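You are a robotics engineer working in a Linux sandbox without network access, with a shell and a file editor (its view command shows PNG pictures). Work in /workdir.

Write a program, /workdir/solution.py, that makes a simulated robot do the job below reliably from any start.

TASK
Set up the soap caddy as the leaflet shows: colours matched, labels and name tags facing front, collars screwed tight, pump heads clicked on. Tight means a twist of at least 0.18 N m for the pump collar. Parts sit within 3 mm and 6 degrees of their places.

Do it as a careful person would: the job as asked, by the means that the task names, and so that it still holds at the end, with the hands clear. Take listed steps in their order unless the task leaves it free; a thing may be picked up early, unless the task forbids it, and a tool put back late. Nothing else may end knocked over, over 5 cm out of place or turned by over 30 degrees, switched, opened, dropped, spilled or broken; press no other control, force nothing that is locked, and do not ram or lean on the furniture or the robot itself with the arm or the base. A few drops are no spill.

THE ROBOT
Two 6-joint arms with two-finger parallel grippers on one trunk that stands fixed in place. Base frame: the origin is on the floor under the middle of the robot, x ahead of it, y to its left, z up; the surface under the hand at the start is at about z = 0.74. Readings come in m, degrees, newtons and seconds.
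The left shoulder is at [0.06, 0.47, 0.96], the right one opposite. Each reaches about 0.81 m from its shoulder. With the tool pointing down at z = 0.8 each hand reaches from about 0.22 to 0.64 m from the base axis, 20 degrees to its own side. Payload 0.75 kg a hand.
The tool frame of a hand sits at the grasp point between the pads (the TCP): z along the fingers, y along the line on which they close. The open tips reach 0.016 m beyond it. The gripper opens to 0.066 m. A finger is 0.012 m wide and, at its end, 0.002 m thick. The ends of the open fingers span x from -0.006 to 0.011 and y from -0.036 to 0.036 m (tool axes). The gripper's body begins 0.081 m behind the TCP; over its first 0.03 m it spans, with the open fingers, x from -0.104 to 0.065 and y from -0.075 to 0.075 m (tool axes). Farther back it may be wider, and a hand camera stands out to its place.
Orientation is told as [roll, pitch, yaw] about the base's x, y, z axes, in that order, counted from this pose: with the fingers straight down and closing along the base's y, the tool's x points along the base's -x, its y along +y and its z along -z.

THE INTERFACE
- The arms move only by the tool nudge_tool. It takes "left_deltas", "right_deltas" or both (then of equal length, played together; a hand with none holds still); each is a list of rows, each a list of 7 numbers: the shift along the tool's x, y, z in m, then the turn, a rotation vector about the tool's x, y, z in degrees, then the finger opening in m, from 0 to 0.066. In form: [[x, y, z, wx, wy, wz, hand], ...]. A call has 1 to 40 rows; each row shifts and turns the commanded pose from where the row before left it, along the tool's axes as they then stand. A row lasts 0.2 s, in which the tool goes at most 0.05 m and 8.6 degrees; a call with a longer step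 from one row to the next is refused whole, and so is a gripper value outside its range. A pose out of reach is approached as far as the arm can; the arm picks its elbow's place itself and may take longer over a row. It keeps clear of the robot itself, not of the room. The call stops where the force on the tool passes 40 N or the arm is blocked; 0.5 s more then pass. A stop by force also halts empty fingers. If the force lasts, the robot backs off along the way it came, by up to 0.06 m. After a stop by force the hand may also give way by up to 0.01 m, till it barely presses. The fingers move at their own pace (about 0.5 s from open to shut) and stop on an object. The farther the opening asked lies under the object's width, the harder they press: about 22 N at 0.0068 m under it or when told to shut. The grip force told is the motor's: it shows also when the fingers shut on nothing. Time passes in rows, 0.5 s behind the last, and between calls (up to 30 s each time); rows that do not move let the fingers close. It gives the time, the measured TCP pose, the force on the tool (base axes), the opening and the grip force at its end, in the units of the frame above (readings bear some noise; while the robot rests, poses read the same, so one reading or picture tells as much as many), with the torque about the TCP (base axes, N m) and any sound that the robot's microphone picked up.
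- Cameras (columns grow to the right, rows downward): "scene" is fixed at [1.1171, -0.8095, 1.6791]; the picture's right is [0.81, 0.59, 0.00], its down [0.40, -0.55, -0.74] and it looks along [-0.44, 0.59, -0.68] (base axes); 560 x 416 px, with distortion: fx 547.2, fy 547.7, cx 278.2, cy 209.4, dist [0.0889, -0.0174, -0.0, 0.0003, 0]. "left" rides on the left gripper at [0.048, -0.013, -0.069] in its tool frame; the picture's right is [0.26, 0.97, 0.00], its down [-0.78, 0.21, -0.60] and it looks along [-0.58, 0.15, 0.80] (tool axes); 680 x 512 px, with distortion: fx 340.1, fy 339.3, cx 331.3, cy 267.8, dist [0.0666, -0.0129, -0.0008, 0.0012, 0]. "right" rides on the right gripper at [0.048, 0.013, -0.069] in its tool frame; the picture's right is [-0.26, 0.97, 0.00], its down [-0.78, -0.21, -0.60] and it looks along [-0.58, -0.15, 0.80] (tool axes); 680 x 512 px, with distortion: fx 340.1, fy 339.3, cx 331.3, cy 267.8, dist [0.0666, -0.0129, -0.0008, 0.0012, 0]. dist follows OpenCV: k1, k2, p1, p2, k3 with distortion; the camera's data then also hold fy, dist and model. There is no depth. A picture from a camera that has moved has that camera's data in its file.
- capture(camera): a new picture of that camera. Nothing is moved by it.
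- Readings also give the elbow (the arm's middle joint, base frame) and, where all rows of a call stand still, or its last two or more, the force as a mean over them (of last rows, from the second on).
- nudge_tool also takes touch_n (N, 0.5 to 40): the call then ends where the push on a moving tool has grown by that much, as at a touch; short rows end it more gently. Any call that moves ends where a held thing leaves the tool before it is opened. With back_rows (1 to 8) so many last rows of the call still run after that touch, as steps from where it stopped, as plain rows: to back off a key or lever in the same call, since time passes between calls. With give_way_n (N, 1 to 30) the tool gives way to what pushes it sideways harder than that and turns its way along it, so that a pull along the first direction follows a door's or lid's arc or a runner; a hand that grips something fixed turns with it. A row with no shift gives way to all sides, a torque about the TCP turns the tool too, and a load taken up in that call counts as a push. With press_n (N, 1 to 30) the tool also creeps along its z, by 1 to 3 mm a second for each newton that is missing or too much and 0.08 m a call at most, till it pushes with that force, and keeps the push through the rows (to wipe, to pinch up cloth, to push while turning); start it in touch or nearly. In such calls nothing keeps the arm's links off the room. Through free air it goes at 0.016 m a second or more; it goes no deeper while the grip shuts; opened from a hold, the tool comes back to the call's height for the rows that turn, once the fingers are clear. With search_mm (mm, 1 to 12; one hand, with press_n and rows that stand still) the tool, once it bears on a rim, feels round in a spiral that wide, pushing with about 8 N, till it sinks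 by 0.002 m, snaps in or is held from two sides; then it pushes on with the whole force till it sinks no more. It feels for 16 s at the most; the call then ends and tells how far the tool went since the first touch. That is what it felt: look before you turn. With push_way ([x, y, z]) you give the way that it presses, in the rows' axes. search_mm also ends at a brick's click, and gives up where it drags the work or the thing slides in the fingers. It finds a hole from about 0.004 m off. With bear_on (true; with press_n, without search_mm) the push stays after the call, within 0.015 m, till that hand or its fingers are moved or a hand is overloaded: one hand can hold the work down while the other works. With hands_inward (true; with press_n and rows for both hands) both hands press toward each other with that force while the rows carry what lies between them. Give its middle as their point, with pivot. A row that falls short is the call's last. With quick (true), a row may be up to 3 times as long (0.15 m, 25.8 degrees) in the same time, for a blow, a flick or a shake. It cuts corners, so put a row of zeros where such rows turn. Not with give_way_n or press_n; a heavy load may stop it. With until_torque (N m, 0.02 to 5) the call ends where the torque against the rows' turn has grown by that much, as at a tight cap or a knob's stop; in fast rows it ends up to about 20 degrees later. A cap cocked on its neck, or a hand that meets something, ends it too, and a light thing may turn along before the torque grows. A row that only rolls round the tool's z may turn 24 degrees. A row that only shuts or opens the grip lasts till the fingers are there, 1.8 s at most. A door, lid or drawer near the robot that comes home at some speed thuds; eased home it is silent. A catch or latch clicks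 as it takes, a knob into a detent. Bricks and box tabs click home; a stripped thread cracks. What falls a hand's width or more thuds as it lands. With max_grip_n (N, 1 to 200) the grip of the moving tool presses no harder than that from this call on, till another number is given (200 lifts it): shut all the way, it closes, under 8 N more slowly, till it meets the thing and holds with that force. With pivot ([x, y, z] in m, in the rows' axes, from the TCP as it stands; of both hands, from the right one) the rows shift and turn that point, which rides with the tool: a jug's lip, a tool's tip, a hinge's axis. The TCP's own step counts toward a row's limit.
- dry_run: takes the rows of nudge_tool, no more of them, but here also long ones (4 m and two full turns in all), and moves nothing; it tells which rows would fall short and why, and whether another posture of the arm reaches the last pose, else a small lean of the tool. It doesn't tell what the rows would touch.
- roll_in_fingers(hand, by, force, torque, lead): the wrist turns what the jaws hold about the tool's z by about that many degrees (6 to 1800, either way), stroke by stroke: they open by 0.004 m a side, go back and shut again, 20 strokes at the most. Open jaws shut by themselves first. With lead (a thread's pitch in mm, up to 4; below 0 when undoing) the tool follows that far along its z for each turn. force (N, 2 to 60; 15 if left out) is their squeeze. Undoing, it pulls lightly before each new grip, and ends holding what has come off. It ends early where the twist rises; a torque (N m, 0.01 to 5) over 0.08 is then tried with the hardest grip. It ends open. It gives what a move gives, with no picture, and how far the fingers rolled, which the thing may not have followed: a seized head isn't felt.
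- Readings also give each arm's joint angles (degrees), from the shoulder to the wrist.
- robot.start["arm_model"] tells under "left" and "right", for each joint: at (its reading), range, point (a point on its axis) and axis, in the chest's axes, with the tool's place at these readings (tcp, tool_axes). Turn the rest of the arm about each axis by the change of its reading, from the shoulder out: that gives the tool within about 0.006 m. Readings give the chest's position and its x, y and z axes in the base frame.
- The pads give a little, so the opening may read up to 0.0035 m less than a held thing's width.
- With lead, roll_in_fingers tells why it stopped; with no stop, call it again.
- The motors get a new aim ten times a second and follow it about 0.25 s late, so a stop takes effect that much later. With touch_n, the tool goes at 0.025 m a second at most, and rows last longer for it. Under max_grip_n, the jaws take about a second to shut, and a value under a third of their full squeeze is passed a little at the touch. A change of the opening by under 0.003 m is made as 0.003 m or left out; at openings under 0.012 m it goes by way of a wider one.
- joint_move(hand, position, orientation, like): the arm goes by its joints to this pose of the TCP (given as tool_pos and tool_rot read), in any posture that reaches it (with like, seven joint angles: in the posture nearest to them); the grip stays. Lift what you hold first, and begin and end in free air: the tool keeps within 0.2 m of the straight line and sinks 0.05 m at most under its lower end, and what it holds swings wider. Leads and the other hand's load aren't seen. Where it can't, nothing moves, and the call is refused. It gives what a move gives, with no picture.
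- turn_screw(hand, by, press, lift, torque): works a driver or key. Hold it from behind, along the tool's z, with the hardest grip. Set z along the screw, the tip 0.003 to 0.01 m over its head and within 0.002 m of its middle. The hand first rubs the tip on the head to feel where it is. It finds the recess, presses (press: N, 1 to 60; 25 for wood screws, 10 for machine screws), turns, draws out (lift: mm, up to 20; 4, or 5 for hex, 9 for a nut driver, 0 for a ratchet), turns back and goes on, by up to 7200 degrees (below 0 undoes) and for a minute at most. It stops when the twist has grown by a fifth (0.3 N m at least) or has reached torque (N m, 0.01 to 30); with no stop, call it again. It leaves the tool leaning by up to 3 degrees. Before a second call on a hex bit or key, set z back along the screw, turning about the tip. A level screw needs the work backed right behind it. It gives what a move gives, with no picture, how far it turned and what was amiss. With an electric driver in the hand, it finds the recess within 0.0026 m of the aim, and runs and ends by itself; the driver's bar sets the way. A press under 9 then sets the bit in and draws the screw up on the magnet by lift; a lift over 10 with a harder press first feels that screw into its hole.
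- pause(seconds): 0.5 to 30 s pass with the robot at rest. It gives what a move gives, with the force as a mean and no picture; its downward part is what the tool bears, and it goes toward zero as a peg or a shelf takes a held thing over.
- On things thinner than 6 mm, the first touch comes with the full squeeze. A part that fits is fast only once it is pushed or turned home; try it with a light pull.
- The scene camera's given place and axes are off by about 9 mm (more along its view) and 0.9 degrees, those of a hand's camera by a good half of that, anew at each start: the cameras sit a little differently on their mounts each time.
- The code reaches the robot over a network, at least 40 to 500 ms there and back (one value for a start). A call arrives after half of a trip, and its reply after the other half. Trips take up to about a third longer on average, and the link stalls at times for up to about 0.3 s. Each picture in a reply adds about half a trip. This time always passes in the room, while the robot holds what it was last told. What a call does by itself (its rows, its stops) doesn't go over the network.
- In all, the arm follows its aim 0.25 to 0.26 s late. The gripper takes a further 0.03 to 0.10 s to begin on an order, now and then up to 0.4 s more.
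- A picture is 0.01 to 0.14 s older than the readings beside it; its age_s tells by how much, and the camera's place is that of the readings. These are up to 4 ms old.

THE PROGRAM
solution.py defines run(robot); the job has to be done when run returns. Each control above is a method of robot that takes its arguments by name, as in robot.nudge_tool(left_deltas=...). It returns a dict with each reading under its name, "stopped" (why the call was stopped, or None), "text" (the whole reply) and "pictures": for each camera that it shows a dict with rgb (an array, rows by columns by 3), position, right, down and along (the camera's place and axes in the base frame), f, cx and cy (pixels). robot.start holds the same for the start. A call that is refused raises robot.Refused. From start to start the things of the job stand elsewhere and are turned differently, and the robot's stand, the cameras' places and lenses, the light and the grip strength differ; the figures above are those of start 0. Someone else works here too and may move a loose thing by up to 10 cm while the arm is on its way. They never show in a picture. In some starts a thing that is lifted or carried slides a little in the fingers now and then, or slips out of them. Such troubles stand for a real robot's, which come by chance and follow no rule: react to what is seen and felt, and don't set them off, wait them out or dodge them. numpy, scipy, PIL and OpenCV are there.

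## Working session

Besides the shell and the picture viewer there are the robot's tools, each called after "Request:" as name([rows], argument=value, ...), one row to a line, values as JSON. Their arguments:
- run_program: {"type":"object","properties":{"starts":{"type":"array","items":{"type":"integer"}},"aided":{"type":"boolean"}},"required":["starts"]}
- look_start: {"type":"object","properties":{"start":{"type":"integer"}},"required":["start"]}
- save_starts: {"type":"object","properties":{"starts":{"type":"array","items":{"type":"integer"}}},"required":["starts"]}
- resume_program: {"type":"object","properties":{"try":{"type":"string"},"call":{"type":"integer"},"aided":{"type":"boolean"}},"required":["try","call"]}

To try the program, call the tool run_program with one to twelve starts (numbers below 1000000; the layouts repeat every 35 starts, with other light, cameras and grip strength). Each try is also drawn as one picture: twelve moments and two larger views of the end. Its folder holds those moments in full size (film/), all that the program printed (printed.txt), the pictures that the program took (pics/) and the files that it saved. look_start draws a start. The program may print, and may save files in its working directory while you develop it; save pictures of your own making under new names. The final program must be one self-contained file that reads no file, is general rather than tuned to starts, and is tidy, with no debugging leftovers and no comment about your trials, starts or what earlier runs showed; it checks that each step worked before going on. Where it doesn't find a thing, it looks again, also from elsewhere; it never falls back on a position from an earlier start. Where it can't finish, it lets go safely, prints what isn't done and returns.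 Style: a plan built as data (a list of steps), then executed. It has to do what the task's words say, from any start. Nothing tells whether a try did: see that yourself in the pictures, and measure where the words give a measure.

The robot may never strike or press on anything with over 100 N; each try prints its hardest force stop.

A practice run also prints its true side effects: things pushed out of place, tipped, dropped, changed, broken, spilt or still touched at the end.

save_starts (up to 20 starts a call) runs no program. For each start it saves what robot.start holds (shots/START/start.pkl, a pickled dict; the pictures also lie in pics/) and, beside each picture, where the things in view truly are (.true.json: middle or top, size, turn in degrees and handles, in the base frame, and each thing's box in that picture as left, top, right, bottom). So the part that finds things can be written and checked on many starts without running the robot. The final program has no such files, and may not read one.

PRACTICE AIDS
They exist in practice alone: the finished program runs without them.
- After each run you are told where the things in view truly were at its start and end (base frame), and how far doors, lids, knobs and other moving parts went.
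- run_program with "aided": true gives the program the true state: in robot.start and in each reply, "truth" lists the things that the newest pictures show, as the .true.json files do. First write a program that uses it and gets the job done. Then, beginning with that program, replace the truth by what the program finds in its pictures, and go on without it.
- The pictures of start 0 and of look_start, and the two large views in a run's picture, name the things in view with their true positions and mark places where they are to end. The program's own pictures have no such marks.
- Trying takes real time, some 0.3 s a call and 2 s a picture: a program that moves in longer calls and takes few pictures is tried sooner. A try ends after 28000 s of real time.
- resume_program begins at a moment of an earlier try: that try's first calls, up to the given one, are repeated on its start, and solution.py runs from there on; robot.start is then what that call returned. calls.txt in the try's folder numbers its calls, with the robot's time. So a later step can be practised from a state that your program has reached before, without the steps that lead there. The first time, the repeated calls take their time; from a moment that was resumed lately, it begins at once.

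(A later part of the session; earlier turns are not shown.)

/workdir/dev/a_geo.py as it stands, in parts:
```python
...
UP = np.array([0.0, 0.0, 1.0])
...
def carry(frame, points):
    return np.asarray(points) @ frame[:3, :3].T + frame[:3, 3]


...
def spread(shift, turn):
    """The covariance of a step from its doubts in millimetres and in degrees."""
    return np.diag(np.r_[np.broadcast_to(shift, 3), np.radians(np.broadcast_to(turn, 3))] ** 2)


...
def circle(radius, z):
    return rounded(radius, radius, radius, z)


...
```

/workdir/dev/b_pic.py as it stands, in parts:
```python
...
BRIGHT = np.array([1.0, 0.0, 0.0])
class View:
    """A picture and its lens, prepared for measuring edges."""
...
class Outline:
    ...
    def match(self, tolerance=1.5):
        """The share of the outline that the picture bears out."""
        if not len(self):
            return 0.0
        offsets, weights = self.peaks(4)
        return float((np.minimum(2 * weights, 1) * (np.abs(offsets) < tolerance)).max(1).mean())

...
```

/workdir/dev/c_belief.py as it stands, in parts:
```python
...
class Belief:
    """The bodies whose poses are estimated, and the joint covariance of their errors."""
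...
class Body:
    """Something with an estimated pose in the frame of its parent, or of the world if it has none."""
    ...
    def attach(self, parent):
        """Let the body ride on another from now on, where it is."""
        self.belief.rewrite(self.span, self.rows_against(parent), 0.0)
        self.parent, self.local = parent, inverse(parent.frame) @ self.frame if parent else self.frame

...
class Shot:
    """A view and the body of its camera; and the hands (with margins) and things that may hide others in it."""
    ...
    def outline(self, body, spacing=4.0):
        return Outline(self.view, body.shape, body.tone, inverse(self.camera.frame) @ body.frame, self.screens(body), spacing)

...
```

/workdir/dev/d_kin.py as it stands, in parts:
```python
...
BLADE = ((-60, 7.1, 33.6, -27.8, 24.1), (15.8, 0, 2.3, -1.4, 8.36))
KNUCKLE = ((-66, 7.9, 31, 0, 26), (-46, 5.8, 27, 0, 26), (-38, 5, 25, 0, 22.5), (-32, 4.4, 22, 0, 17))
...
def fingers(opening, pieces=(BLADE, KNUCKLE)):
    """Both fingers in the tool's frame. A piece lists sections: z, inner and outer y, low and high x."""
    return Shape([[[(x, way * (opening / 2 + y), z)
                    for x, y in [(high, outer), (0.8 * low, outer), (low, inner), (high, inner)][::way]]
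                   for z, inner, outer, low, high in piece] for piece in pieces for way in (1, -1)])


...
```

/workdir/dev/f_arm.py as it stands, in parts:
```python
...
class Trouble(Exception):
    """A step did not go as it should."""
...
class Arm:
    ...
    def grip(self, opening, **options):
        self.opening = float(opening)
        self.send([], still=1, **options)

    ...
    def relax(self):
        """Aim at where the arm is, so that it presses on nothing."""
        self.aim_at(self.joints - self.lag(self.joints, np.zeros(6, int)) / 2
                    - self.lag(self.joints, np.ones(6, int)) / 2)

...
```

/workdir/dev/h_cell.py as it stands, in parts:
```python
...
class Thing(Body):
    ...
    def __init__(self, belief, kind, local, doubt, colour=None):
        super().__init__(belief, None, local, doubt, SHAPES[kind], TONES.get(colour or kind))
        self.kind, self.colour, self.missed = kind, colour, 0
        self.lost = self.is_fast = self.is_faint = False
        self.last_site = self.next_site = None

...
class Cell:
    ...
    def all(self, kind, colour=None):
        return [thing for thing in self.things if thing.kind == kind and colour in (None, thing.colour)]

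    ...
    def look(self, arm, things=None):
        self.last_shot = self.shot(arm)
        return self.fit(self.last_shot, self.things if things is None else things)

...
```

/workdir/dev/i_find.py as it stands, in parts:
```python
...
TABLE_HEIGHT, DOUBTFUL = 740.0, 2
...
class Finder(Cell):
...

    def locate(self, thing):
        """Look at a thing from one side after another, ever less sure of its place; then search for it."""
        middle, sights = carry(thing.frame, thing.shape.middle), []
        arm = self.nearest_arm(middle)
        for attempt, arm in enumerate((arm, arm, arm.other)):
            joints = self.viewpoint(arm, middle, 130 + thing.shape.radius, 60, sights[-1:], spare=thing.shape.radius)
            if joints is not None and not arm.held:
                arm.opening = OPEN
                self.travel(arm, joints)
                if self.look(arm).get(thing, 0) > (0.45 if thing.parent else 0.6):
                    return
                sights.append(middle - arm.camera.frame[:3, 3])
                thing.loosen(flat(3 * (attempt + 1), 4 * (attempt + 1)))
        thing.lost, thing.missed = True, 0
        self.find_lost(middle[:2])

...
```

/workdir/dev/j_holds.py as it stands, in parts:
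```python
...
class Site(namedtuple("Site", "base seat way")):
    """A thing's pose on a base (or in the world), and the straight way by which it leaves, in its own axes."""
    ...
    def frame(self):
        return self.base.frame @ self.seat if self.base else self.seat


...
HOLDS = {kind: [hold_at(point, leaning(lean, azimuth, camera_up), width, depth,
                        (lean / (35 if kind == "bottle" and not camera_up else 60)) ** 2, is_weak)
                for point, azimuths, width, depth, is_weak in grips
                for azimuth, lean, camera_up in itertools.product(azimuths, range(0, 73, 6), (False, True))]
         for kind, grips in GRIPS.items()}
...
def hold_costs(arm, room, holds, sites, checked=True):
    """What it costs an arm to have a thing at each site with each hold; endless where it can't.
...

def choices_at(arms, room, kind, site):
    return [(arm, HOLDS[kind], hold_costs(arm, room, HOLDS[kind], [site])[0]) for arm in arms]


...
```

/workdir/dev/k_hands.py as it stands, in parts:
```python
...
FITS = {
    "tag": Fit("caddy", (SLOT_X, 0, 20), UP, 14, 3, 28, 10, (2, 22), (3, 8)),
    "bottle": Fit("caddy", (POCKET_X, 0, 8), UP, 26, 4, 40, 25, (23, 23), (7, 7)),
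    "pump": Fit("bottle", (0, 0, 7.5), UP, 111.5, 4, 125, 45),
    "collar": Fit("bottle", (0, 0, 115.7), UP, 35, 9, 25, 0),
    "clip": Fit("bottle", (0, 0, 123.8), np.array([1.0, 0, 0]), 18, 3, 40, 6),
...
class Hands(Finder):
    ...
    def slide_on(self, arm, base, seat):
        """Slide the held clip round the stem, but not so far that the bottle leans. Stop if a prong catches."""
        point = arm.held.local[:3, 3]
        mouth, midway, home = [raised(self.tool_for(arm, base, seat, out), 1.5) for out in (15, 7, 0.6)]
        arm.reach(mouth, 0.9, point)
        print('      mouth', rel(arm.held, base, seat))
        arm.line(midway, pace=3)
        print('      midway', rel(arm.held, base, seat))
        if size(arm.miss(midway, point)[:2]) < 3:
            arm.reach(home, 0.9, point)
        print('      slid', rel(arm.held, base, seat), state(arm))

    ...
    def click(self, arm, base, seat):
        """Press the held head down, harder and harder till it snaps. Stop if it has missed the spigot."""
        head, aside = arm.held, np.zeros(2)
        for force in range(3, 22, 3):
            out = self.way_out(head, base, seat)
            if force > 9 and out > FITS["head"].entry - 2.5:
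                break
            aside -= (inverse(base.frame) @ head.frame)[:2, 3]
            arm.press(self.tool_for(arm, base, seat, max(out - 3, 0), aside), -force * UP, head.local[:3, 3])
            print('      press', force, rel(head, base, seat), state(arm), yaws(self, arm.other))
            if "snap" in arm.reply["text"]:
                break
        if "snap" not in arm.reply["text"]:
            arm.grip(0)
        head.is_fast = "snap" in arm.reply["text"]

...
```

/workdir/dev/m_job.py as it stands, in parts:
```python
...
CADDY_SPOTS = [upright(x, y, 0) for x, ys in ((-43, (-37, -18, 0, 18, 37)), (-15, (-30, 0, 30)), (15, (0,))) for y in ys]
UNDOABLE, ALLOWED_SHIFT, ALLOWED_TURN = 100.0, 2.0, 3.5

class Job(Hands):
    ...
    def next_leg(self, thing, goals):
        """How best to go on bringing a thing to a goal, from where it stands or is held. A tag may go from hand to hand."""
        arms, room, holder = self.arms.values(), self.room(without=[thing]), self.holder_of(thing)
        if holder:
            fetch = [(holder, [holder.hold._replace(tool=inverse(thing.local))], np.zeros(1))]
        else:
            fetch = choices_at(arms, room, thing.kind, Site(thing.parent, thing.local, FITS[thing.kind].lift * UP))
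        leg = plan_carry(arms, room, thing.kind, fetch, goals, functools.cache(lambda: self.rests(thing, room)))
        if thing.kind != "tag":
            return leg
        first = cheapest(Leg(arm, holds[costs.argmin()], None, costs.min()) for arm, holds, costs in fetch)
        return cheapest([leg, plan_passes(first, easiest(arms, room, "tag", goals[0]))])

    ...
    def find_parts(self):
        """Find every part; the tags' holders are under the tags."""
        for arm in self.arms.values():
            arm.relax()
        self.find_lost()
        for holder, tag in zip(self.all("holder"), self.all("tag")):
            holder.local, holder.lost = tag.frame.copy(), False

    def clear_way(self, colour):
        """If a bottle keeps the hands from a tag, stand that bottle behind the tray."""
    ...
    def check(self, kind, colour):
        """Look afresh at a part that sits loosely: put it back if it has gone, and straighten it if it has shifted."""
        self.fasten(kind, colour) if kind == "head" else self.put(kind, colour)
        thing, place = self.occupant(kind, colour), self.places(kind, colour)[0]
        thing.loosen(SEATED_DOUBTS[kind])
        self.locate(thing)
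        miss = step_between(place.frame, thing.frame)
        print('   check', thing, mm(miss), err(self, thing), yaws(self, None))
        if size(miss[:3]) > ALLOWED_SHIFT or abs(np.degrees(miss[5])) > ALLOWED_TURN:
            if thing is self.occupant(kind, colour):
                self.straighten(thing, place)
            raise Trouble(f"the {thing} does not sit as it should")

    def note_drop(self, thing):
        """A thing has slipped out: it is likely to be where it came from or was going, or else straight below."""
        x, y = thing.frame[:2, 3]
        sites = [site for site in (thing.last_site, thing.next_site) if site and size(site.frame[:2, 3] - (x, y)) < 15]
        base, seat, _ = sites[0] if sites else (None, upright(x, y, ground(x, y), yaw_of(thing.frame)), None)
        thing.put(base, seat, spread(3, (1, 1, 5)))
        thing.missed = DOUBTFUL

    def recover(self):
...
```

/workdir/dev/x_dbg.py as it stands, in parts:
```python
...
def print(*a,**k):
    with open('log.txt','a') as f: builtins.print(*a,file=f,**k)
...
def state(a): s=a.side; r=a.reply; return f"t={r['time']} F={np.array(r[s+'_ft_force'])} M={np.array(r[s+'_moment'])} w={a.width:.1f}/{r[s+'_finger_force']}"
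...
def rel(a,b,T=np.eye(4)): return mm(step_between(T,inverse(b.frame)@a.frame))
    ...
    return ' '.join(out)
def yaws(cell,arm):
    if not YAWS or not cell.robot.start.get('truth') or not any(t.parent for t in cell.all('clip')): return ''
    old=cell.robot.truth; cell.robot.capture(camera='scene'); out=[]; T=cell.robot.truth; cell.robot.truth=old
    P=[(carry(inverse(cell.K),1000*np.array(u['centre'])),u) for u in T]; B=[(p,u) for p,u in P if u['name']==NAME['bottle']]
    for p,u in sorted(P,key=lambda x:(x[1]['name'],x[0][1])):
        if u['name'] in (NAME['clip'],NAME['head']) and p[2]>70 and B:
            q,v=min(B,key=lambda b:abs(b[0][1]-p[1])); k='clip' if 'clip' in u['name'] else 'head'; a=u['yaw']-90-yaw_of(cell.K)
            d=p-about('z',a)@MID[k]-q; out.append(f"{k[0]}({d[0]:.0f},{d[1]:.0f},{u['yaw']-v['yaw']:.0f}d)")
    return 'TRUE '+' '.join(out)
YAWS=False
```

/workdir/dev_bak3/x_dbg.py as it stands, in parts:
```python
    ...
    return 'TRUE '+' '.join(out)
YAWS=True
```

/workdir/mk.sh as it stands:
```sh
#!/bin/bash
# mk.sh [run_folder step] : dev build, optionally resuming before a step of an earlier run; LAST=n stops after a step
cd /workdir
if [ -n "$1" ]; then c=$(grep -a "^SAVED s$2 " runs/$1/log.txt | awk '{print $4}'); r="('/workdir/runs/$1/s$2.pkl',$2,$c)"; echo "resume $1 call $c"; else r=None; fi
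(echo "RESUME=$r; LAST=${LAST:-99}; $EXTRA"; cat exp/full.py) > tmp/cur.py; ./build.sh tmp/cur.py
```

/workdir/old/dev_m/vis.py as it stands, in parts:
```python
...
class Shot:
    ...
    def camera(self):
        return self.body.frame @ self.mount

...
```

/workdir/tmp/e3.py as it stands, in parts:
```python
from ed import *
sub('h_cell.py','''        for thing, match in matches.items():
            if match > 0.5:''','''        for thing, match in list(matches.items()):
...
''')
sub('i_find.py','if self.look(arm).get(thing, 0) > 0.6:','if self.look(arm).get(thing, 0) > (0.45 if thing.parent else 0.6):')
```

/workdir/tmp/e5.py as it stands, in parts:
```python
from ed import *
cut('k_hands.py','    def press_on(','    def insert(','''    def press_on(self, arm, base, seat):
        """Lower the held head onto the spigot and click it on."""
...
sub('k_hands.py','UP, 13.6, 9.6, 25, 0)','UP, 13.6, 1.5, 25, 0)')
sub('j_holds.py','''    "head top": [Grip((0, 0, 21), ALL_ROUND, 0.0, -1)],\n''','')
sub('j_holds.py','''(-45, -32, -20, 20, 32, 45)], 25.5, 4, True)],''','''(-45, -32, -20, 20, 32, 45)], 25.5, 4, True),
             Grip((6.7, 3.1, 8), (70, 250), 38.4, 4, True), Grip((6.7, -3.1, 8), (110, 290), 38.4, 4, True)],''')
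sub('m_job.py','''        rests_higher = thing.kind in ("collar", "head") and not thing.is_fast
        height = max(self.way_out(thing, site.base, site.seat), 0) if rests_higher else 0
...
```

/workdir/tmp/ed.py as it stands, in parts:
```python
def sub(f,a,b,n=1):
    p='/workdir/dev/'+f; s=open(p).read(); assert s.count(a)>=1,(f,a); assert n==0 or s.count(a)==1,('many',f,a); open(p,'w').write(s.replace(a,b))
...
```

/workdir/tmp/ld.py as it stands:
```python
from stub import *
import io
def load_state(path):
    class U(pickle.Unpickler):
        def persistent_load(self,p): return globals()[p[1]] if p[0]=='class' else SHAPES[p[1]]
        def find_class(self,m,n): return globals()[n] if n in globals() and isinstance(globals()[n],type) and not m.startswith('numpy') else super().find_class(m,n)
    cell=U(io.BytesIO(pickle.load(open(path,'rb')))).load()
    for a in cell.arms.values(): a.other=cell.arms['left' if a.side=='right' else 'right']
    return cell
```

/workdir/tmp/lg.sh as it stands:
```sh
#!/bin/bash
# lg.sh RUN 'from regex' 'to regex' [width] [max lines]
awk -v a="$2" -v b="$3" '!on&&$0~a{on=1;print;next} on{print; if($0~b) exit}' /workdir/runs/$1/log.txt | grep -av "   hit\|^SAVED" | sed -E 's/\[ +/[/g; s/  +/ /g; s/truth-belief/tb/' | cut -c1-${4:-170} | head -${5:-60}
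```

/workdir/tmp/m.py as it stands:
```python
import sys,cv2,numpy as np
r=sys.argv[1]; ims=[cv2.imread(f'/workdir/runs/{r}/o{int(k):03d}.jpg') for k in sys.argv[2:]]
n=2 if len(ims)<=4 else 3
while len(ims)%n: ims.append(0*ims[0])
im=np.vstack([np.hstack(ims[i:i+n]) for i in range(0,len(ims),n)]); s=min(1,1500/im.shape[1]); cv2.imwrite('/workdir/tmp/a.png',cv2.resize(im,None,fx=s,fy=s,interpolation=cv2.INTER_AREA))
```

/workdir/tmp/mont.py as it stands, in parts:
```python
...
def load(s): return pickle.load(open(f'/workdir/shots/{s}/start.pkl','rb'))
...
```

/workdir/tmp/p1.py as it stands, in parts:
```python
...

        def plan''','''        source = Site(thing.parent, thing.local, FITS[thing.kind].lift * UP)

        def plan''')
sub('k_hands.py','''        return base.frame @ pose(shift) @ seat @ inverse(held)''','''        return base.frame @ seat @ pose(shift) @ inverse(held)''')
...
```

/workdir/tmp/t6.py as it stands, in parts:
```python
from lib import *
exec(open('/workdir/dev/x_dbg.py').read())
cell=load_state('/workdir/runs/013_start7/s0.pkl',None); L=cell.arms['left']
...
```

```bash
cd /workdir; sed -n 135,240p dev/c_belief.py; cat dev/b_pic.py
```

```text
        return Outline(self.view, body.shape, body.tone, inverse(self.camera.frame) @ body.frame, self.screens(body), spacing)

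    def whole_outline(self, body, frame, spacing=4.0):
        """The outline of a body at a pose, also where it is hidden or beyond the picture's border."""
        return Outline(self.view, body.shape, body.tone, inverse(self.camera.frame) @ frame, (), spacing, -1e4)

    def share_shown(self, body):
        return len(self.outline(body)) / max(len(self.whole_outline(body, body.frame)), 1)

    def outlines(self, bodies, spacing):
        """The outlines that show, and how the belief's errors move their bodies before the camera."""
        found = [(self.outline(body, spacing=spacing), body) for body in bodies]
        return [(outline, body.rows_against(self.camera)) for outline, body in found if len(outline) >= 4]


def pixel_modes(belief, outlines):
    """The ways in which the belief lets outlines move, largest first: their sizes in pixels, and for one
    standard deviation of each the shifts of the pixels and the step of the belief."""
    rows = np.vstack([moves for _, moves in outlines])
    cross = belief.doubt @ rows.T
    values, vectors = np.linalg.eigh(rows @ cross)
    values, vectors = values[values > 1e-10], vectors[:, values > 1e-10]
    root = vectors * np.sqrt(values)
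    shifts = [outline.flow @ root[6 * k:6 * k + 6] for k, (outline, _) in enumerate(outlines)]
    flat = np.vstack(shifts).reshape(-1, len(values))
    powers, modes = np.linalg.eigh(2 * flat.T @ flat / len(flat))
    modes = modes[:, ::-1]
    return (np.sqrt(np.abs(powers[::-1])), [shift @ modes for shift in shifts],
            cross @ (vectors / np.sqrt(values)) @ modes)


def search(belief, shot, bodies):
    """Steps of the belief that lay the bodies' outlines on the picture, from a coarse grid: the best one,
    and if the grid is wide the next best peaks too. There are none if the doubt is too small to need them."""
    outlines = shot.outlines(bodies, 9.0 if len(bodies) > 1 else 5.0)
    sizes, shifts, steps = pixel_modes(belief, outlines) if outlines else (np.zeros(0), None, None)
    sizes = sizes[:3][sizes[:3] > 1.5]
    if not len(sizes):
        return []
    pitch = max(3.0, (np.prod(6 * sizes) / 8000) ** (1 / len(sizes)))
    axes = [np.arange(-int(3 * s / pitch), int(3 * s / pitch) + 1) * pitch / s for s in sizes]
    grid = np.stack(np.meshgrid(*axes), -1).reshape(-1, len(sizes))
    grid = grid[(grid ** 2).sum(1) < 11]
    score = sum(outline.scores(outline.pixels + np.einsum("nim,gm->gni", shift[..., :len(sizes)], grid),
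                               2.0 if pitch < 5 else 3.0) for (outline, _), shift in zip(outlines, shifts))
    score, peaks = score * (1 - 0.015 * (grid ** 2).sum(1)), []
    while len(peaks) < min(len(grid) / 600, 8) and score.max() > -1:
        peaks.append(grid[score.argmax()])
        score[np.linalg.norm((grid - peaks[-1]) * sizes, axis=1) < 12] = -1
    return [steps[:, :len(sizes)] @ peak for peak in peaks]


def adjust(belief, shot, bodies, widths, start=None):
    """Correct the belief till the bodies' outlines lie on the picture's edges.

    widths: how far off an edge may be, in pixels, round by round; start: a first step to begin from.
    """
    moved = np.zeros(len(belief.doubt)) if start is None else start
    belief.correct(moved)
    for width in widths:
        outlines = shot.outlines(bodies, 4.0 if width < 3 else 7.0)
        if not outlines:
            return
        peaks = [outline.peaks(int(2.5 * width + 2)) for outline, _ in outlines]
        rows = np.vstack([moves for _, moves in outlines])
        cross = belief.doubt @ rows.T
        prior, so_far = rows @ cross, rows @ moved
        step = np.zeros(len(rows))
        for _ in range(5):
            normals, pulls = [], []
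            for (outline, _), (offsets, weights), own in zip(outlines, peaks, step.reshape(-1, 6)):
                miss = offsets - (outline.pull @ own)[:, None]
                share = weights * np.exp(-0.5 * (miss / width) ** 2)
                share /= (share.sum(1, keepdims=True) + 0.15) * 3 * width ** 2
                normals.append(outline.pull.T @ (outline.pull * share.sum(1)[:, None]))
                pulls.append(outline.pull.T @ (share * offsets).sum(1))
            normal = block_diag(*normals)
            force = np.linalg.solve(np.eye(len(rows)) + normal @ prior, np.concatenate(pulls) + normal @ so_far)
            step = prior @ force - so_far
        belief.correct(cross @ force - moved)
        moved = cross @ force
    belief.doubt -= cross @ np.linalg.solve(2 * np.eye(len(rows)) + normal @ prior, normal @ cross.T)
    belief.doubt = (belief.doubt + belief.doubt.T) / 2


def settle(belief, shot, bodies):
    """Correct the belief by a picture of some bodies, from the start that ends best. Returns their matches."""
    kept, fits = belief.keep(), []
    for start in search(belief, shot, bodies) or [None]:
        belief.restore(kept)
        adjust(belief, shot, bodies, (2.5, 1.6, 1.2, 1) if start is None else (5, 3, 2, 1.4, 1), start)
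        outlines = [shot.outline(body) for body in bodies]
        matches = [outline.match() for outline in outlines]
        fits.append((np.average(matches, weights=[len(each) + 1 for each in outlines]), matches, belief.keep()))
    _, matches, best = max(fits, key=lambda fit: fit[0])
    belief.restore(best)
    return dict(zip(bodies, matches))


# ---------------------------------------------------------------------- pictures

BRIGHT = np.array([1.0, 0.0, 0.0])


class View:
    """A picture and its lens, prepared for measuring edges."""

    def __init__(self, picture):
        self.rgb = np.ascontiguousarray(picture["rgb"])
        self.size = np.array(self.rgb.shape[1::-1])
        self.focal = np.array([picture["f"], picture.get("fy", picture["f"])])
        self.centre = np.array([picture["cx"], picture["cy"]])
        self.dist = np.array(picture.get("dist", np.zeros(5)), float)
        u, _, v = np.linalg.svd(np.array([picture["right"], picture["down"], picture["along"]]).T)
        self.stated = pose(1000 * np.array(picture["position"]), u @ v)
        log = np.log(cv2.GaussianBlur(self.rgb.astype(np.float32), (0, 0), 0.7) + 30)
        red, green, blue = log.transpose(2, 0, 1)
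        self.tones = np.dstack([(red + green + blue) / 3, red - green, blue - green])
        self.slopes = {}

    def project(self, points):
        """Pixels of points given in the camera's frame."""
        flat = np.clip(points[..., :2] / np.maximum(points[..., 2:], 0.1), -1.4, 1.4)
        x, y = flat[..., 0], flat[..., 1]
        k1, k2, p1, p2, k3 = self.dist
        r2 = x * x + y * y
        gain = 1 + r2 * (k1 + r2 * (k2 + r2 * k3))
        return self.centre + self.focal * np.stack([x * gain + 2 * p1 * x * y + p2 * (r2 + 2 * x * x),
                                                    y * gain + p1 * (r2 + 2 * y * y) + 2 * p2 * x * y], -1)

    def rays(self, pixels):
        """Directions of pixels in the camera's frame."""
        matrix = np.array([[self.focal[0], 0, self.centre[0]], [0, self.focal[1], self.centre[1]], [0, 0, 1]])
        flat = cv2.undistortPoints(np.array(pixels, float).reshape(-1, 1, 2), matrix, self.dist).reshape(-1, 2)
        return np.c_[flat, np.ones(len(flat))]

    def shows(self, pixels, border=3):
        return ((pixels > border) & (pixels < self.size - 1 - border)).all(-1)

    def slope(self, blur):
        """Gradients of the three tones along columns and rows, at a scale."""
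        if blur not in self.slopes:
            soft = cv2.GaussianBlur(self.tones, (0, 0), blur)
            self.slopes[blur] = [cv2.Sobel(soft, cv2.CV_32F, *order) * blur / 8 for order in ((1, 0), (0, 1))]
        return self.slopes[blur]


def sample(image, pixels):
    flat = pixels.reshape(-1, pixels.shape[-2], 2).astype(np.float32)
    return cv2.remap(image, flat[..., 0], flat[..., 1], cv2.INTER_LINEAR,
                     borderMode=cv2.BORDER_REPLICATE).reshape(pixels.shape[:-1] + (3,))


def unscreened(points, screens):
    """Which points, in the camera's frame, lie behind none of the screens: shapes with frames and margins."""
    clear = np.ones(len(points), bool)
    if len(points) and screens:
        rays, middles = unit(points), np.array([carry(frame, shape.middle) for shape, frame, _ in screens])
        aside = np.sqrt(np.maximum((middles ** 2).sum(1) - np.maximum((rays @ middles.T).max(0), 0) ** 2, 0))
        for (shape, frame, margin), distance in zip(screens, aside):
            if distance < shape.radius + 3 and clear.any():
                back = inverse(frame)
                clear[clear] = ~shape.hides(carry(back, points[clear]), back[:3, 3], margin)
    return clear


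class Outline:
    """Points on the edges of a shape that a view shows, with each edge's normal in the picture."""

    def __init__(self, view, shape, tone, frame, screens=(), spacing=4.0, border=3):
        """tone: in what the shape stands out, or None; frame: the shape in the camera's frame;
        screens: what may hide it."""
        eye = inverse(frame)[:3, 3]
        sight = eye - shape.start
        front_a, front_b = (shape.face_a * sight).sum(1) > 0, (shape.face_b * sight).sum(1) > 0
        edge = np.flatnonzero((front_a != front_b) | (front_a & shape.is_line))
        ends = [view.project(carry(frame, corners[edge])) for corners in (shape.start, shape.end)]
        marks = np.floor(np.cumsum(np.r_[0.5, np.linalg.norm(ends[1] - ends[0], axis=1) / spacing])).astype(int)
        count = np.diff(marks)
        pick = np.repeat(np.arange(len(edge)), count)
        along = (np.arange(len(pick)) - marks[pick] + 0.5) / np.maximum(count[pick], 1)
        edge = edge[pick]
        run = (shape.end - shape.start)[edge]
        points = shape.start[edge] + along[:, None] * run
        seen = carry(frame, points)
        keep = (seen[:, 2] > 15) & view.shows(view.project(seen), border)
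        keep[keep] = ~shape.hides(points[keep], eye, -0.2)
        is_rim = (front_a != front_b)[edge]
        outward = unit(np.cross(run, points - eye))
        bulge = np.where(shape.is_mark[edge, None], np.cross(run, shape.face_a[edge]),
                         (shape.face_a + shape.face_b)[edge])
        outward *= np.where((outward * bulge).sum(1) < 0, -1, 1)[:, None]
        rim = keep & is_rim
        keep[rim] = ~shape.hides(eye + 3 * (points + 0.5 * outward - eye)[rim], eye, 0.0)
        keep[keep] = unscreened(seen[keep], screens)
        self.view, self.seen, self.origin = view, seen[keep], frame[:3, 3]
        self.pixels = view.project(self.seen)
        flow = np.stack([view.project(self.seen + 0.01 * axis) - self.pixels for axis in np.eye(3)], -1) / 0.01
        normals = unit(np.einsum("nij,nj->ni", flow, run[keep] @ frame[:3, :3].T))[:, ::-1] * [1, -1]
        gain = np.einsum("ni,nij,nj->n", normals, flow, outward[keep] @ frame[:3, :3].T)
        self.normals = normals * np.where(gain < 0, -1, 1)[:, None]
        turning = np.cross((self.seen - self.origin)[:, None], flow)
        turning -= shape.is_round[edge[keep], None, None] * (turning @ np.outer(frame[:3, 2], frame[:3, 2]))
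        self.flow = np.concatenate([flow, turning], -1)
        self.pull = np.einsum("ni,nij->nj", self.normals, self.flow)
        self.tone = shape.sign[edge[keep], None] * BRIGHT
        if tone is not None:
            self.tone[is_rim[keep]] = tone

    def __len__(self):
        return len(self.seen)

    def strength(self, slope):
        """How well slopes of the tones (..., point, tone), taken outward, suit each edge."""
        signed = np.maximum(-(slope * self.tone).sum(-1), 0)
        return np.where(self.tone.any(1), signed, np.sqrt((slope * slope).sum(-1)))

    def peaks(self, reach):
        """The edges found across each point: their offsets in pixels and their weights (else zero)."""
        lines = self.pixels + np.arange(-reach - 1, reach + 2)[:, None, None] * self.normals
        tangent = self.normals[:, ::-1] * [1, -1]
        tones = np.mean([sample(self.view.tones, lines + k * tangent) for k in (-2, -1, 0, 1, 2)], axis=0)
        strength = self.strength((tones[2:] - tones[:-2]) / 2).T
        left, mid, right = strength[:, :-2], strength[:, 1:-1], strength[:, 2:]
        found = (mid > left) & (mid >= right) & (mid > 0.012)
        shift = 0.5 * (left - right) / np.where(found, left - 2 * mid + right, -1)
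        return (np.arange(1 - reach, reach) + np.where(found, shift, 0),
                np.where(found, mid * mid / (mid * mid + 0.04 ** 2), 0))

    def match(self, tolerance=1.5):
        """The share of the outline that the picture bears out."""
        if not len(self):
            return 0.0
        offsets, weights = self.peaks(4)
        return float((np.minimum(2 * weights, 1) * (np.abs(offsets) < tolerance)).max(1).mean())

    def scores(self, pixels, blur):
        """How many of the outline's points lie on edges, for each of several sets of pixels."""
        across, down = (sample(image, pixels) for image in self.view.slope(blur))
        strength = self.strength(across * self.normals[:, :1] + down * self.normals[:, 1:])
        return (strength / (strength + 0.06) * self.view.shows(pixels)).sum(-1)
```

```bash
cd /workdir/tmp; cat > p3.py <<'E'
from ed import *
# failed holds
sub('h_cell.py','''        self.kind, self.colour, self.missed = kind, colour, 0
''','''        self.kind, self.colour, self.missed, self.failed_holds = kind, colour, 0, []
''')
sub('k_hands.py','''            thing.missed = DOUBTFUL
            raise Trouble(f"the fingers did not get''','''            print('      width', state(arm), rel(arm.tool, thing, hold.tool)); self.look(arm)
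            thing.missed, thing.failed_holds = DOUBTFUL, thing.failed_holds + [hold]
            raise Trouble(f"the fingers did not get''')
sub('j_holds.py','''def choices_at(arms, room, kind, site):
    return [(arm, HOLDS[kind], hold_costs(arm, room, HOLDS[kind], [site])[0]) for arm in arms]
''','''def choices_at(arms, room, kind, site, failed=()):
    """Each arm with the holds and what they cost at a site; they cost more for being like those that have failed."""
    axes = np.array([hold.tool[:3, :3] for hold in HOLDS[kind]])
    shunned = sum(2 * np.exp(((axes * hold.tool[:3, :3]).sum((1, 2)) - 3) / 0.08) for hold in failed)
    return [(arm, HOLDS[kind], hold_costs(arm, room, HOLDS[kind], [site])[0] + shunned) for arm in arms]
''')
sub('m_job.py','''            fetch = choices_at(arms, room, thing.kind, Site(thing.parent, thing.local, FITS[thing.kind].lift * UP))
''','''            source = Site(thing.parent, thing.local, FITS[thing.kind].lift * UP)
            fetch = choices_at(arms, room, thing.kind, source, thing.failed_holds)
''')
# check from behind
sub('i_find.py','''    def locate(self, thing):
        """Look at a thing from one side after another, ever less sure of its place; then search for it."""
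        middle, sights = carry(thing.frame, thing.shape.middle), []
''','''    def locate(self, thing, across=()):
        """Look at a thing from one side after another, ever less sure of its place; then search for it.
        The first look is square to the lines in across."""
        middle = carry(thing.frame, thing.shape.middle)
''')
sub('i_find.py','60, sights[-1:], spare','60, across, spare')
sub('i_find.py','sights.append(middle - arm.camera.frame[:3, 3])','across = [middle - arm.camera.frame[:3, 3]]')
sub('m_job.py','''        self.locate(thing)
        miss = step''','''        self.locate(thing, FROM_BEHIND)
        miss = step''')
sub('m_job.py','UNDOABLE, ALLOWED','FROM_BEHIND = [(0, 1, 0), (0.85, 0, 0.5)]\nUNDOABLE, ALLOWED')
sub('k_hands.py',", state(arm), yaws(self, arm.other))",", state(arm))")
sub('k_hands.py','''        arm.relax()
        arm.held.attach(None)
        arm.held = None
        arm.grip(arm.hold.opening)
''','''        arm.relax()
        if arm.held.kind == 'clip': print('      relaxed', state(arm), yaws(self, None, True))
        arm.held.attach(None)
        arm.held = None
        arm.grip(arm.hold.opening)
''')
sub('x_dbg.py',"def yaws(cell,arm):\n    if not YAWS or not cell.robot.start.get('truth') or not any(t.parent for t in cell.all('clip')): return ''","def yaws(cell,arm,force=False):\n    if not YAWS or not cell.robot.start.get('truth') or not any(t.parent for t in cell.all('clip')): return ''")
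sub('x_dbg.py',"YAWS=False","YAWS=True")
E
python3 p3.py; cd ..; grep -n "yaws(" dev/*.py | cut -c1-140; ./mk.sh 054_start128 12 && LAST=12 ./mk.sh 054_start128 12; sed -n 1,12p dev/a_geo.py
```

```text
dev/k_hands.py:116:        if arm.held.kind == 'clip': print('      relaxed', state(arm), yaws(self, None, True))
dev/k_hands.py:273:        print('   seated', rel(thing, base, seat), err(self, thing), self.robot.calls, yaws(self, arm))
dev/m_job.py:152:        print('   check', thing, mm(miss), err(self, thing), yaws(self, None))
dev/x_dbg.py:108:def yaws(cell,arm,force=False):
resume 054_start128 call 275
resume 054_start128 call 275
"""Sets up the soap caddy with two arms.

Lengths are in millimetres. The world's frame lies on the table between the two trays, with x toward
the caddy's front. Every picture is matched against models of the parts and of the fingers, and one
Kalman filter keeps the poses of the parts and the calibration of the arms.
"""
import functools
import itertools
from collections import Counter, namedtuple

import cv2
import numpy as np
```

Request:
resume_program(try="054_start128", call=275, aided=true)

```text
start 128: the program ran to its end; ended at 650 s after 13 calls; force stops 0; side effects: none; picture: runs/055_start128/film.png
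truly, at the start (base frame, m): square pump bottle middle [0.48, -0.362, 0.803], turned 98.0 degrees; name tag middle [0.575, -0.278, 0.762], turned 90.0 degrees; dip tube pump middle [0.459, 0.146, 0.819], turned 90.0 degrees; lock clip middle [0.657, -0.448, 0.75], turned 90.0 degrees; square pump bottle middle [0.48, -0.277, 0.803], turned 84.0 degrees; name tag middle [0.575, -0.448, 0.762], turned 90.0 degrees; dip tube pump middle [0.459, 0.218, 0.819], turned 90.0 degrees; lock clip middle [0.657, -0.363, 0.75], turned 90.0 degrees; square pump bottle middle [0.48, -0.447, 0.803], turned 94.0 degrees; name tag middle [0.575, -0.363, 0.762], turned 90.0 degrees; dip tube pump middle [0.459, 0.29, 0.819], turned 90.0 degrees; lock clip middle [0.657, -0.278, 0.75], turned 90.0 degrees; pump collar middle [0.556, 0.133, 0.752], turned 90.0 degrees; press-on pump head middle [0.649, 0.136, 0.754], turned 105.0 degrees; pump collar middle [0.556, 0.218, 0.752], turned 90.0 degrees; press-on pump head middle [0.65, 0.215, 0.754], turned 80.0 degrees
truly, at the end (base frame, m): square pump bottle middle [0.477, -0.129, 0.807], turned 89.0 degrees; name tag middle [0.522, -0.129, 0.778], turned 89.0 degrees; dip tube pump middle [0.459, 0.146, 0.819], turned 90.0 degrees; lock clip middle [0.656, -0.448, 0.75], turned 90.0 degrees; square pump bottle middle [0.478, -0.057, 0.807], turned 90.0 degrees; name tag middle [0.522, -0.057, 0.778], turned 89.0 degrees; dip tube pump middle [0.459, 0.218, 0.819], turned 90.0 degrees; lock clip middle [0.657, -0.363, 0.75], turned 90.0 degrees; square pump bottle middle [0.477, 0.015, 0.807], turned 91.0 degrees; name tag middle [0.523, 0.014, 0.778], turned 90.0 degrees; dip tube pump middle [0.459, 0.29, 0.819], turned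 90.0 degrees; lock clip middle [0.657, -0.278, 0.75], turned 90.0 degrees; pump collar middle [0.556, 0.133, 0.752], turned 90.0 degrees; press-on pump head middle [0.649, 0.136, 0.754], turned 105.0 degrees; pump collar middle [0.556, 0.218, 0.752], turned 90.0 degrees; press-on pump head middle [0.65, 0.215, 0.754], turned 80.0 degrees
Could not put a pump into the teal bottle: AttributeError("'Thing' object has no attribute 'failed_holds'").
Not done: put a pump into the teal bottle
```

```bash
cd /workdir; echo "Thing.failed_holds=[]" >> dev/x_dbg.py; LAST=12 ./mk.sh 054_start128 12
```

```text
resume 054_start128 call 275
```

Request:
resume_program(try="054_start128", call=275, aided=true)

```text
start 128: the program ran to its end; ended at 756 s after 72 calls; force stops 0; side effects: none; picture: runs/056_start128/film.png
truly, at the start (base frame, m): square pump bottle middle [0.48, -0.362, 0.803], turned 98.0 degrees; name tag middle [0.575, -0.278, 0.762], turned 90.0 degrees; dip tube pump middle [0.459, 0.146, 0.819], turned 90.0 degrees; lock clip middle [0.657, -0.448, 0.75], turned 90.0 degrees; square pump bottle middle [0.48, -0.277, 0.803], turned 84.0 degrees; name tag middle [0.575, -0.448, 0.762], turned 90.0 degrees; dip tube pump middle [0.459, 0.218, 0.819], turned 90.0 degrees; lock clip middle [0.657, -0.363, 0.75], turned 90.0 degrees; square pump bottle middle [0.48, -0.447, 0.803], turned 94.0 degrees; name tag middle [0.575, -0.363, 0.762], turned 90.0 degrees; dip tube pump middle [0.459, 0.29, 0.819], turned 90.0 degrees; lock clip middle [0.657, -0.278, 0.75], turned 90.0 degrees; pump collar middle [0.556, 0.133, 0.752], turned 90.0 degrees; press-on pump head middle [0.649, 0.136, 0.754], turned 105.0 degrees; pump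 collar middle [0.556, 0.218, 0.752], turned 90.0 degrees; press-on pump head middle [0.65, 0.215, 0.754], turned 80.0 degrees
truly, at the end (base frame, m): square pump bottle middle [0.477, -0.129, 0.807], turned 89.0 degrees; name tag middle [0.522, -0.129, 0.778], turned 89.0 degrees; dip tube pump middle [0.457, 0.146, 0.819], turned 76.0 degrees; lock clip middle [0.656, -0.448, 0.75], turned 90.0 degrees; square pump bottle middle [0.478, -0.057, 0.807], turned 90.0 degrees; name tag middle [0.522, -0.057, 0.778], turned 89.0 degrees; dip tube pump middle [0.462, 0.217, 0.823], turned 88.0 degrees; lock clip middle [0.657, -0.363, 0.75], turned 90.0 degrees; square pump bottle middle [0.477, 0.015, 0.807], turned 91.0 degrees; name tag middle [0.523, 0.014, 0.778], turned 90.0 degrees; dip tube pump middle [0.457, 0.29, 0.819], turned 90.0 degrees; lock clip middle [0.657, -0.278, 0.75], turned 90.0 degrees; pump collar middle [0.554, 0.133, 0.752], turned 90.0 degrees; press-on pump head middle [0.646, 0.137, 0.754], turned 105.0 degrees; pump collar middle [0.553, 0.218, 0.752], turned 90.0 degrees; press-on pump head middle [0.646, 0.216, 0.754], turned 80.0 degrees
Could not put a pump into the teal bottle: the fingers did not get a proper hold of the pump.
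Not done: put a pump into the teal bottle
```

```bash
cd /workdir/tmp; ./lg.sh 056_start128 '^STEP 12' '^FAILED' 200 50 | sed 's/np.float64//g' | grep -av "sighted\|locate"; python3 m.py 056_start128 3 4 8 9 13 14
```

```text
STEP 12 put a pump into the teal bottle call 275 t 626.1 cpu 0
== pump left lean 49 az 90 down w13.2 cost 2.08 [-43.67 -57.03 15.4 ] passes 0
 look 3 grasp tool [-0.27 0.09 -0.15 0.02 0.22 0.17] l teal bottle:0.42 purple bottle:0.40 0.3s
 width t=638.7 F=[1. 0.2 1.8] M=[-0.02 0.05 -0.12] w=0.0/25.8 [0.45 0.41 -0.9 0.08 0.14 0.39]
 look 4 grasp tool [0.07 0.25 0.02 0.03 -0.06 -0. ] l 0.2s
TROUBLE put a pump into the teal bottle : the fingers did not get a proper hold of the pump 284
 review pump
== pump left lean 60 az 165 down w13.2 cost 2.42 [-43.88 -57.09 15.47] passes 0
 look 8 grasp tool [-0.23 -0.18 0.04 -0.04 0.05 -0.02] l 0.2s
 width t=669.3 F=[1.2 -1.8 -2.4] M=[0.01 0.04 -0.05] w=0.0/26.1 [0.12 -0.3 1.52 -0.2 -0.12 0.07]
 look 9 grasp tool [0.15 0.12 0.19 -0.03 -0.03 0.08] l 0.2s
TROUBLE put a pump into the teal bottle : the fingers did not get a proper hold of the pump 300
 review pump
== pump left lean 48 az 225 down w13.2 cost 2.96 [-43.76 -56.85 15.45] passes 0
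 look 13 grasp tool [-0.22 0.17 -1.31 0.07 0.09 -0.02] l collar:0.43 0.3s
 width t=692.0 F=[-1.1 2.7 0.8] M=[-0.08 0.01 -0.09] w=0.0/25.7 [0.04 0.78 -3.61 0.01 0.02 0.07]
 look 14 grasp tool [0.11 -0.15 0.9 -0.05 -0.06 -0.01] l 0.1s
TROUBLE put a pump into the teal bottle : the fingers did not get a proper hold of the pump 314
 review pump
== pump left lean 48 az 60 down w13.2 cost 2.73 [-43.75 -56.86 15.46] passes 0
 look 18 grasp tool [-0.17 0.43 -0.05 0.01 0.03 -0.02] l tray:0.25 caddy:0.50 0.5s
 width t=720.0 F=[0.9 0.3 1.1] M=[0.04 0.07 -0.13] w=0.0/26.4 [-0.35 -0.06 -0.53 -0.13 0.03 0.08]
 look 19 grasp tool [-0.08 -0.21 -0.07 -0.05 0.05 0.04] l tray:0.21 pump:0.33 caddy:0.49 0.5s
TROUBLE put a pump into the teal bottle : the fingers did not get a proper hold of the pump 329
 review pump
== pump left lean 54 az 105 down w13.2 cost 3.02 [-43.65 -56.86 15.52] passes 0
 look 23 grasp tool [0.48 0.48 -0.17 0.03 0.04 0.28] l caddy:0.58 0.2s
 width t=740.7 F=[3.8 -0.1 3.6] M=[0.12 0.02 -0.19] w=0.0/26.6 [6.18 6.61 -0.12 -0.03 -0.57 1.04]
 look 24 grasp tool [-0.62 -0.23 0.05 -0.03 0.04 -0.18] l rack:0.43 pump:0.40 pump:0.08 caddy:0.57 purple bottle:0.28 0.6s
TROUBLE put a pump into the teal bottle : the fingers did not get a proper hold of the pump 342
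FAILED Could not put a pump into the teal bottle: the fingers did not get a proper hold of the pump.
```

View /workdir/tmp/a.png

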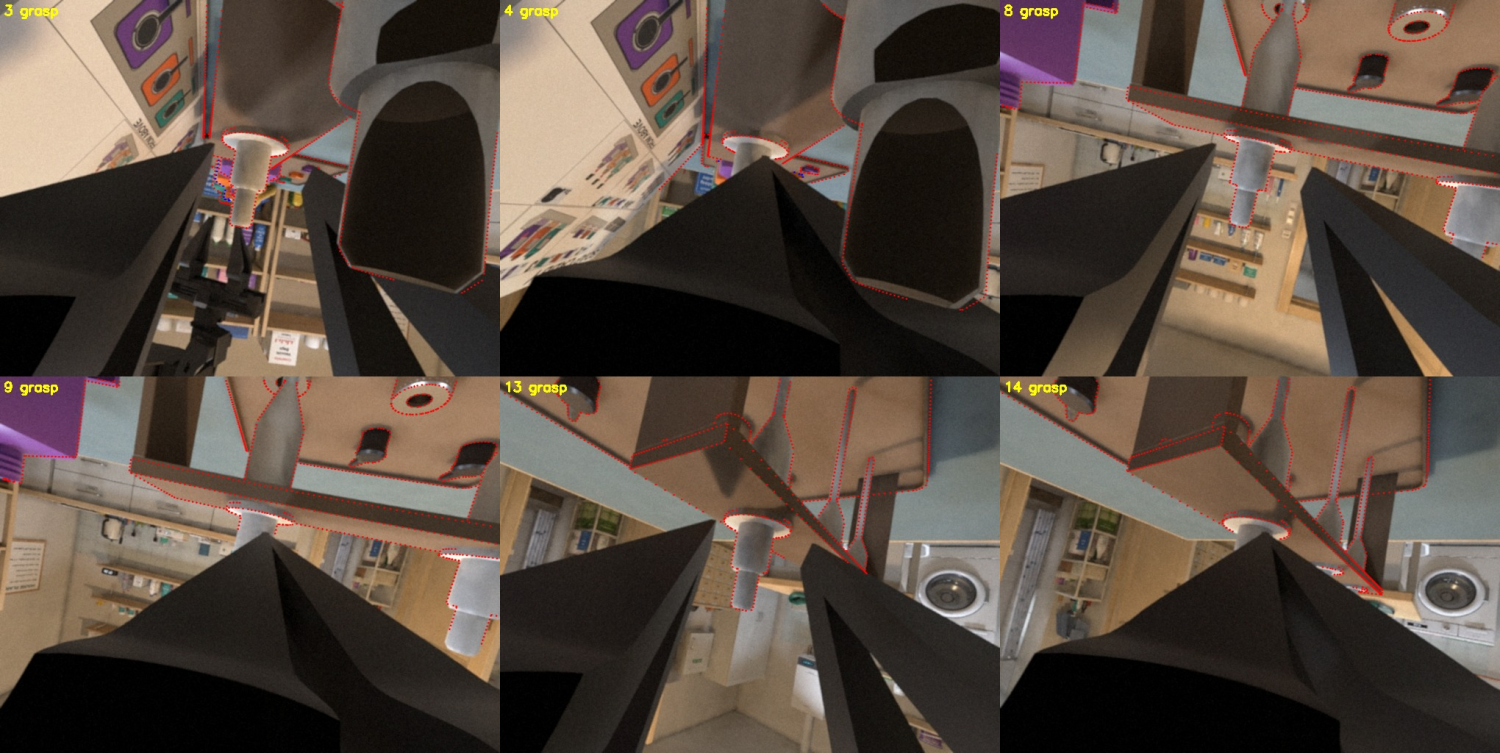

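```bash
cd /workdir/tmp; cat > r13.py <<'E'
from ld import *
import glob,json
from PIL import Image
def pic(run,name):
    d=json.load(open(f'/workdir/runs/{run}/pics/{name}.json')); d['rgb']=np.array(Image.open(f'/workdir/runs/{run}/pics/{name}.png'))[...,:3]; return d
NOM={'left':(48,-13,-69),'right':(48,13,-69)}
ims=[]
if __name__=='__main__':
  for d in sorted(glob.glob('/workdir/runs/05[014]_*')):
    run=d.split('/')[-1]
    try: cell=load_state(d+'/s1.pkl')
    except Exception as e: continue
    out=[]
    for s,a in cell.arms.items():
        v=View(pic(run,'000_'+s)); B=Belief(); bl=Body(B,None,np.eye(4),spread(0,0),fingers(65.9,[BLADE]),-BRIGHT); kn=Body(B,None,np.eye(4),spread(0,0),fingers(65.9,[KNUCKLE]))
        sh=Shot(v,Body(B,None,a.camera.local,spread(0,0)),[(kn,3.)]); o=sh.outline(bl)
        out.append(f"{s} {(a.camera.local[:3,3]-NOM[s]).round(1)} m={o.match():.2f}")
        if run=='054_start128':
            im=v.rgb.copy()
            for p in o.pixels: cv2.circle(im,tuple(p.astype(int)),1,(255,0,0),-1)
            ims.append((255*(im[...,::-1]/255)**.7).astype('uint8'))
    print(run,*out)
  cv2.imwrite('a.png',np.hstack(ims))
E
python3 r13.py
```

```text
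050_start100 right [-7.4  1.3  9. ] m=0.98 left [ 0.1  0.8 -1.2] m=0.94
050_start103 right [ 0.3  0.4 -9.1] m=0.85 left [-0.9 -2.5  0.1] m=0.97
050_start38 right [-5.7 -4.1 -2. ] m=0.92 left [-2.   0.3 -3.3] m=1.00
050_start40 right [ 0.8 -5.8 -2.2] m=0.99 left [-1.9 -1.9  6.1] m=1.00
050_start43 right [ 5.6 -1.9 -8.5] m=0.91 left [1.5 8.4 2.8] m=0.97
050_start45 right [-0.9  0.2  4.3] m=0.95 left [ 0.2 -1.2  5.7] m=0.99
050_start54 right [-5.4 -1.2 -0.5] m=0.85 left [0.6 1.9 4.3] m=0.96
050_start57 right [ 0.  -3.4 -3.9] m=0.94 left [  4.9  -4.8 -11.4] m=0.99
050_start58 right [-3.5 -1.9 -3.7] m=0.95 left [-0.8 -3.6  1.3] m=0.99
050_start63 right [1.7 1.2 6.9] m=0.91 left [ 9.8 -1.2 -8.1] m=1.00
050_start66 right [ 3.1  2.2 -0.2] m=0.97 left [-10.   -6.2   8.1] m=0.95
050_start87 right [-3.1  0.5  9.3] m=0.98 left [  6.1  -0.3 -11. ] m=0.98
051_start100 right [-7.4  1.3  9. ] m=0.98 left [ 0.2  0.8 -1.2] m=0.94
051_start103 right [ 0.3  0.3 -9.1] m=0.85 left [-0.9 -2.5  0.1] m=0.97
051_start104 right [-6.6 -1.7  8.7] m=0.90 left [-1.4 -1.6 -4.8] m=0.92
051_start40 right [ 0.8 -5.8 -2.2] m=0.99 left [-1.9 -1.9  6.1] m=1.00
051_start43 right [ 5.6 -1.9 -8.5] m=0.91 left [1.4 8.4 2.8] m=0.97
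051_start54 right [-5.4 -1.2 -0.5] m=0.85 left [0.6 1.9 4.3] m=0.96
051_start57 right [ 0.  -3.4 -3.9] m=0.94 left [  4.9  -4.8 -11.4] m=0.99
051_start58 right [-3.5 -1.9 -3.7] m=0.95 left [-0.8 -3.6  1.3] m=0.99
051_start63 right [1.7 1.2 6.9] m=0.91 left [ 9.9 -1.2 -8.1] m=1.00
051_start66 right [ 3.1  2.2 -0.2] m=0.97 left [-10.   -6.2   8.1] m=0.95
051_start82 right [ 2.2 -3.4  1.2] m=0.94 left [ 5.7  0.7 -2. ] m=0.90
051_start92 right [-0.9 -5.2 -7.5] m=0.92 left [ 6.  -0.9 -2.1] m=0.98
054_start0 right [-2.6  2.3 -3.3] m=0.98 left [ 0.7 -1.7 -4. ] m=0.98
054_start113 right [-1.4  0.3  4.5] m=0.83 left [-0.5 -3.9  1.5] m=0.94
054_start117 right [ 4.4  2.5 -4.2] m=0.98 left [ 2.5 -0.8 -0.9] m=1.00
054_start122 right [ 6.9  0.7 -6.3] m=0.97 left [ 6.1  1.4 -9.8] m=1.00
054_start124 right [ 5.1 -1.5 -3.4] m=0.99 left [ 6.1  1.4 -3.5] m=0.95
054_start127 right [-8.1  1.6  8.9] m=0.83 left [-2.3  1.1  3.8] m=0.99
054_start128 right [2.4 3.4 0.2] m=0.97 left [-0.6 -0.1  2. ] m=0.52
054_start135 right [-8.4 -1.9  5.2] m=0.99 left [-1.1 -7.9 -4.6] m=0.99
054_start136 right [ 5.9  4.1 -5.6] m=1.00 left [1.9 3.6 0.3] m=0.99
054_start138 right [ 3.9  6.9 -8.5] m=0.86 left [-5.2  8.   3.5] m=1.00
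054_start139 right [-1.9 -3.2 -3.7] m=0.95 left [-3.   1.1 -0.9] m=0.92
054_start5 right [-4.7 -1.   8. ] m=0.90 left [ 2.1 -2.1  1.3] m=0.92
```

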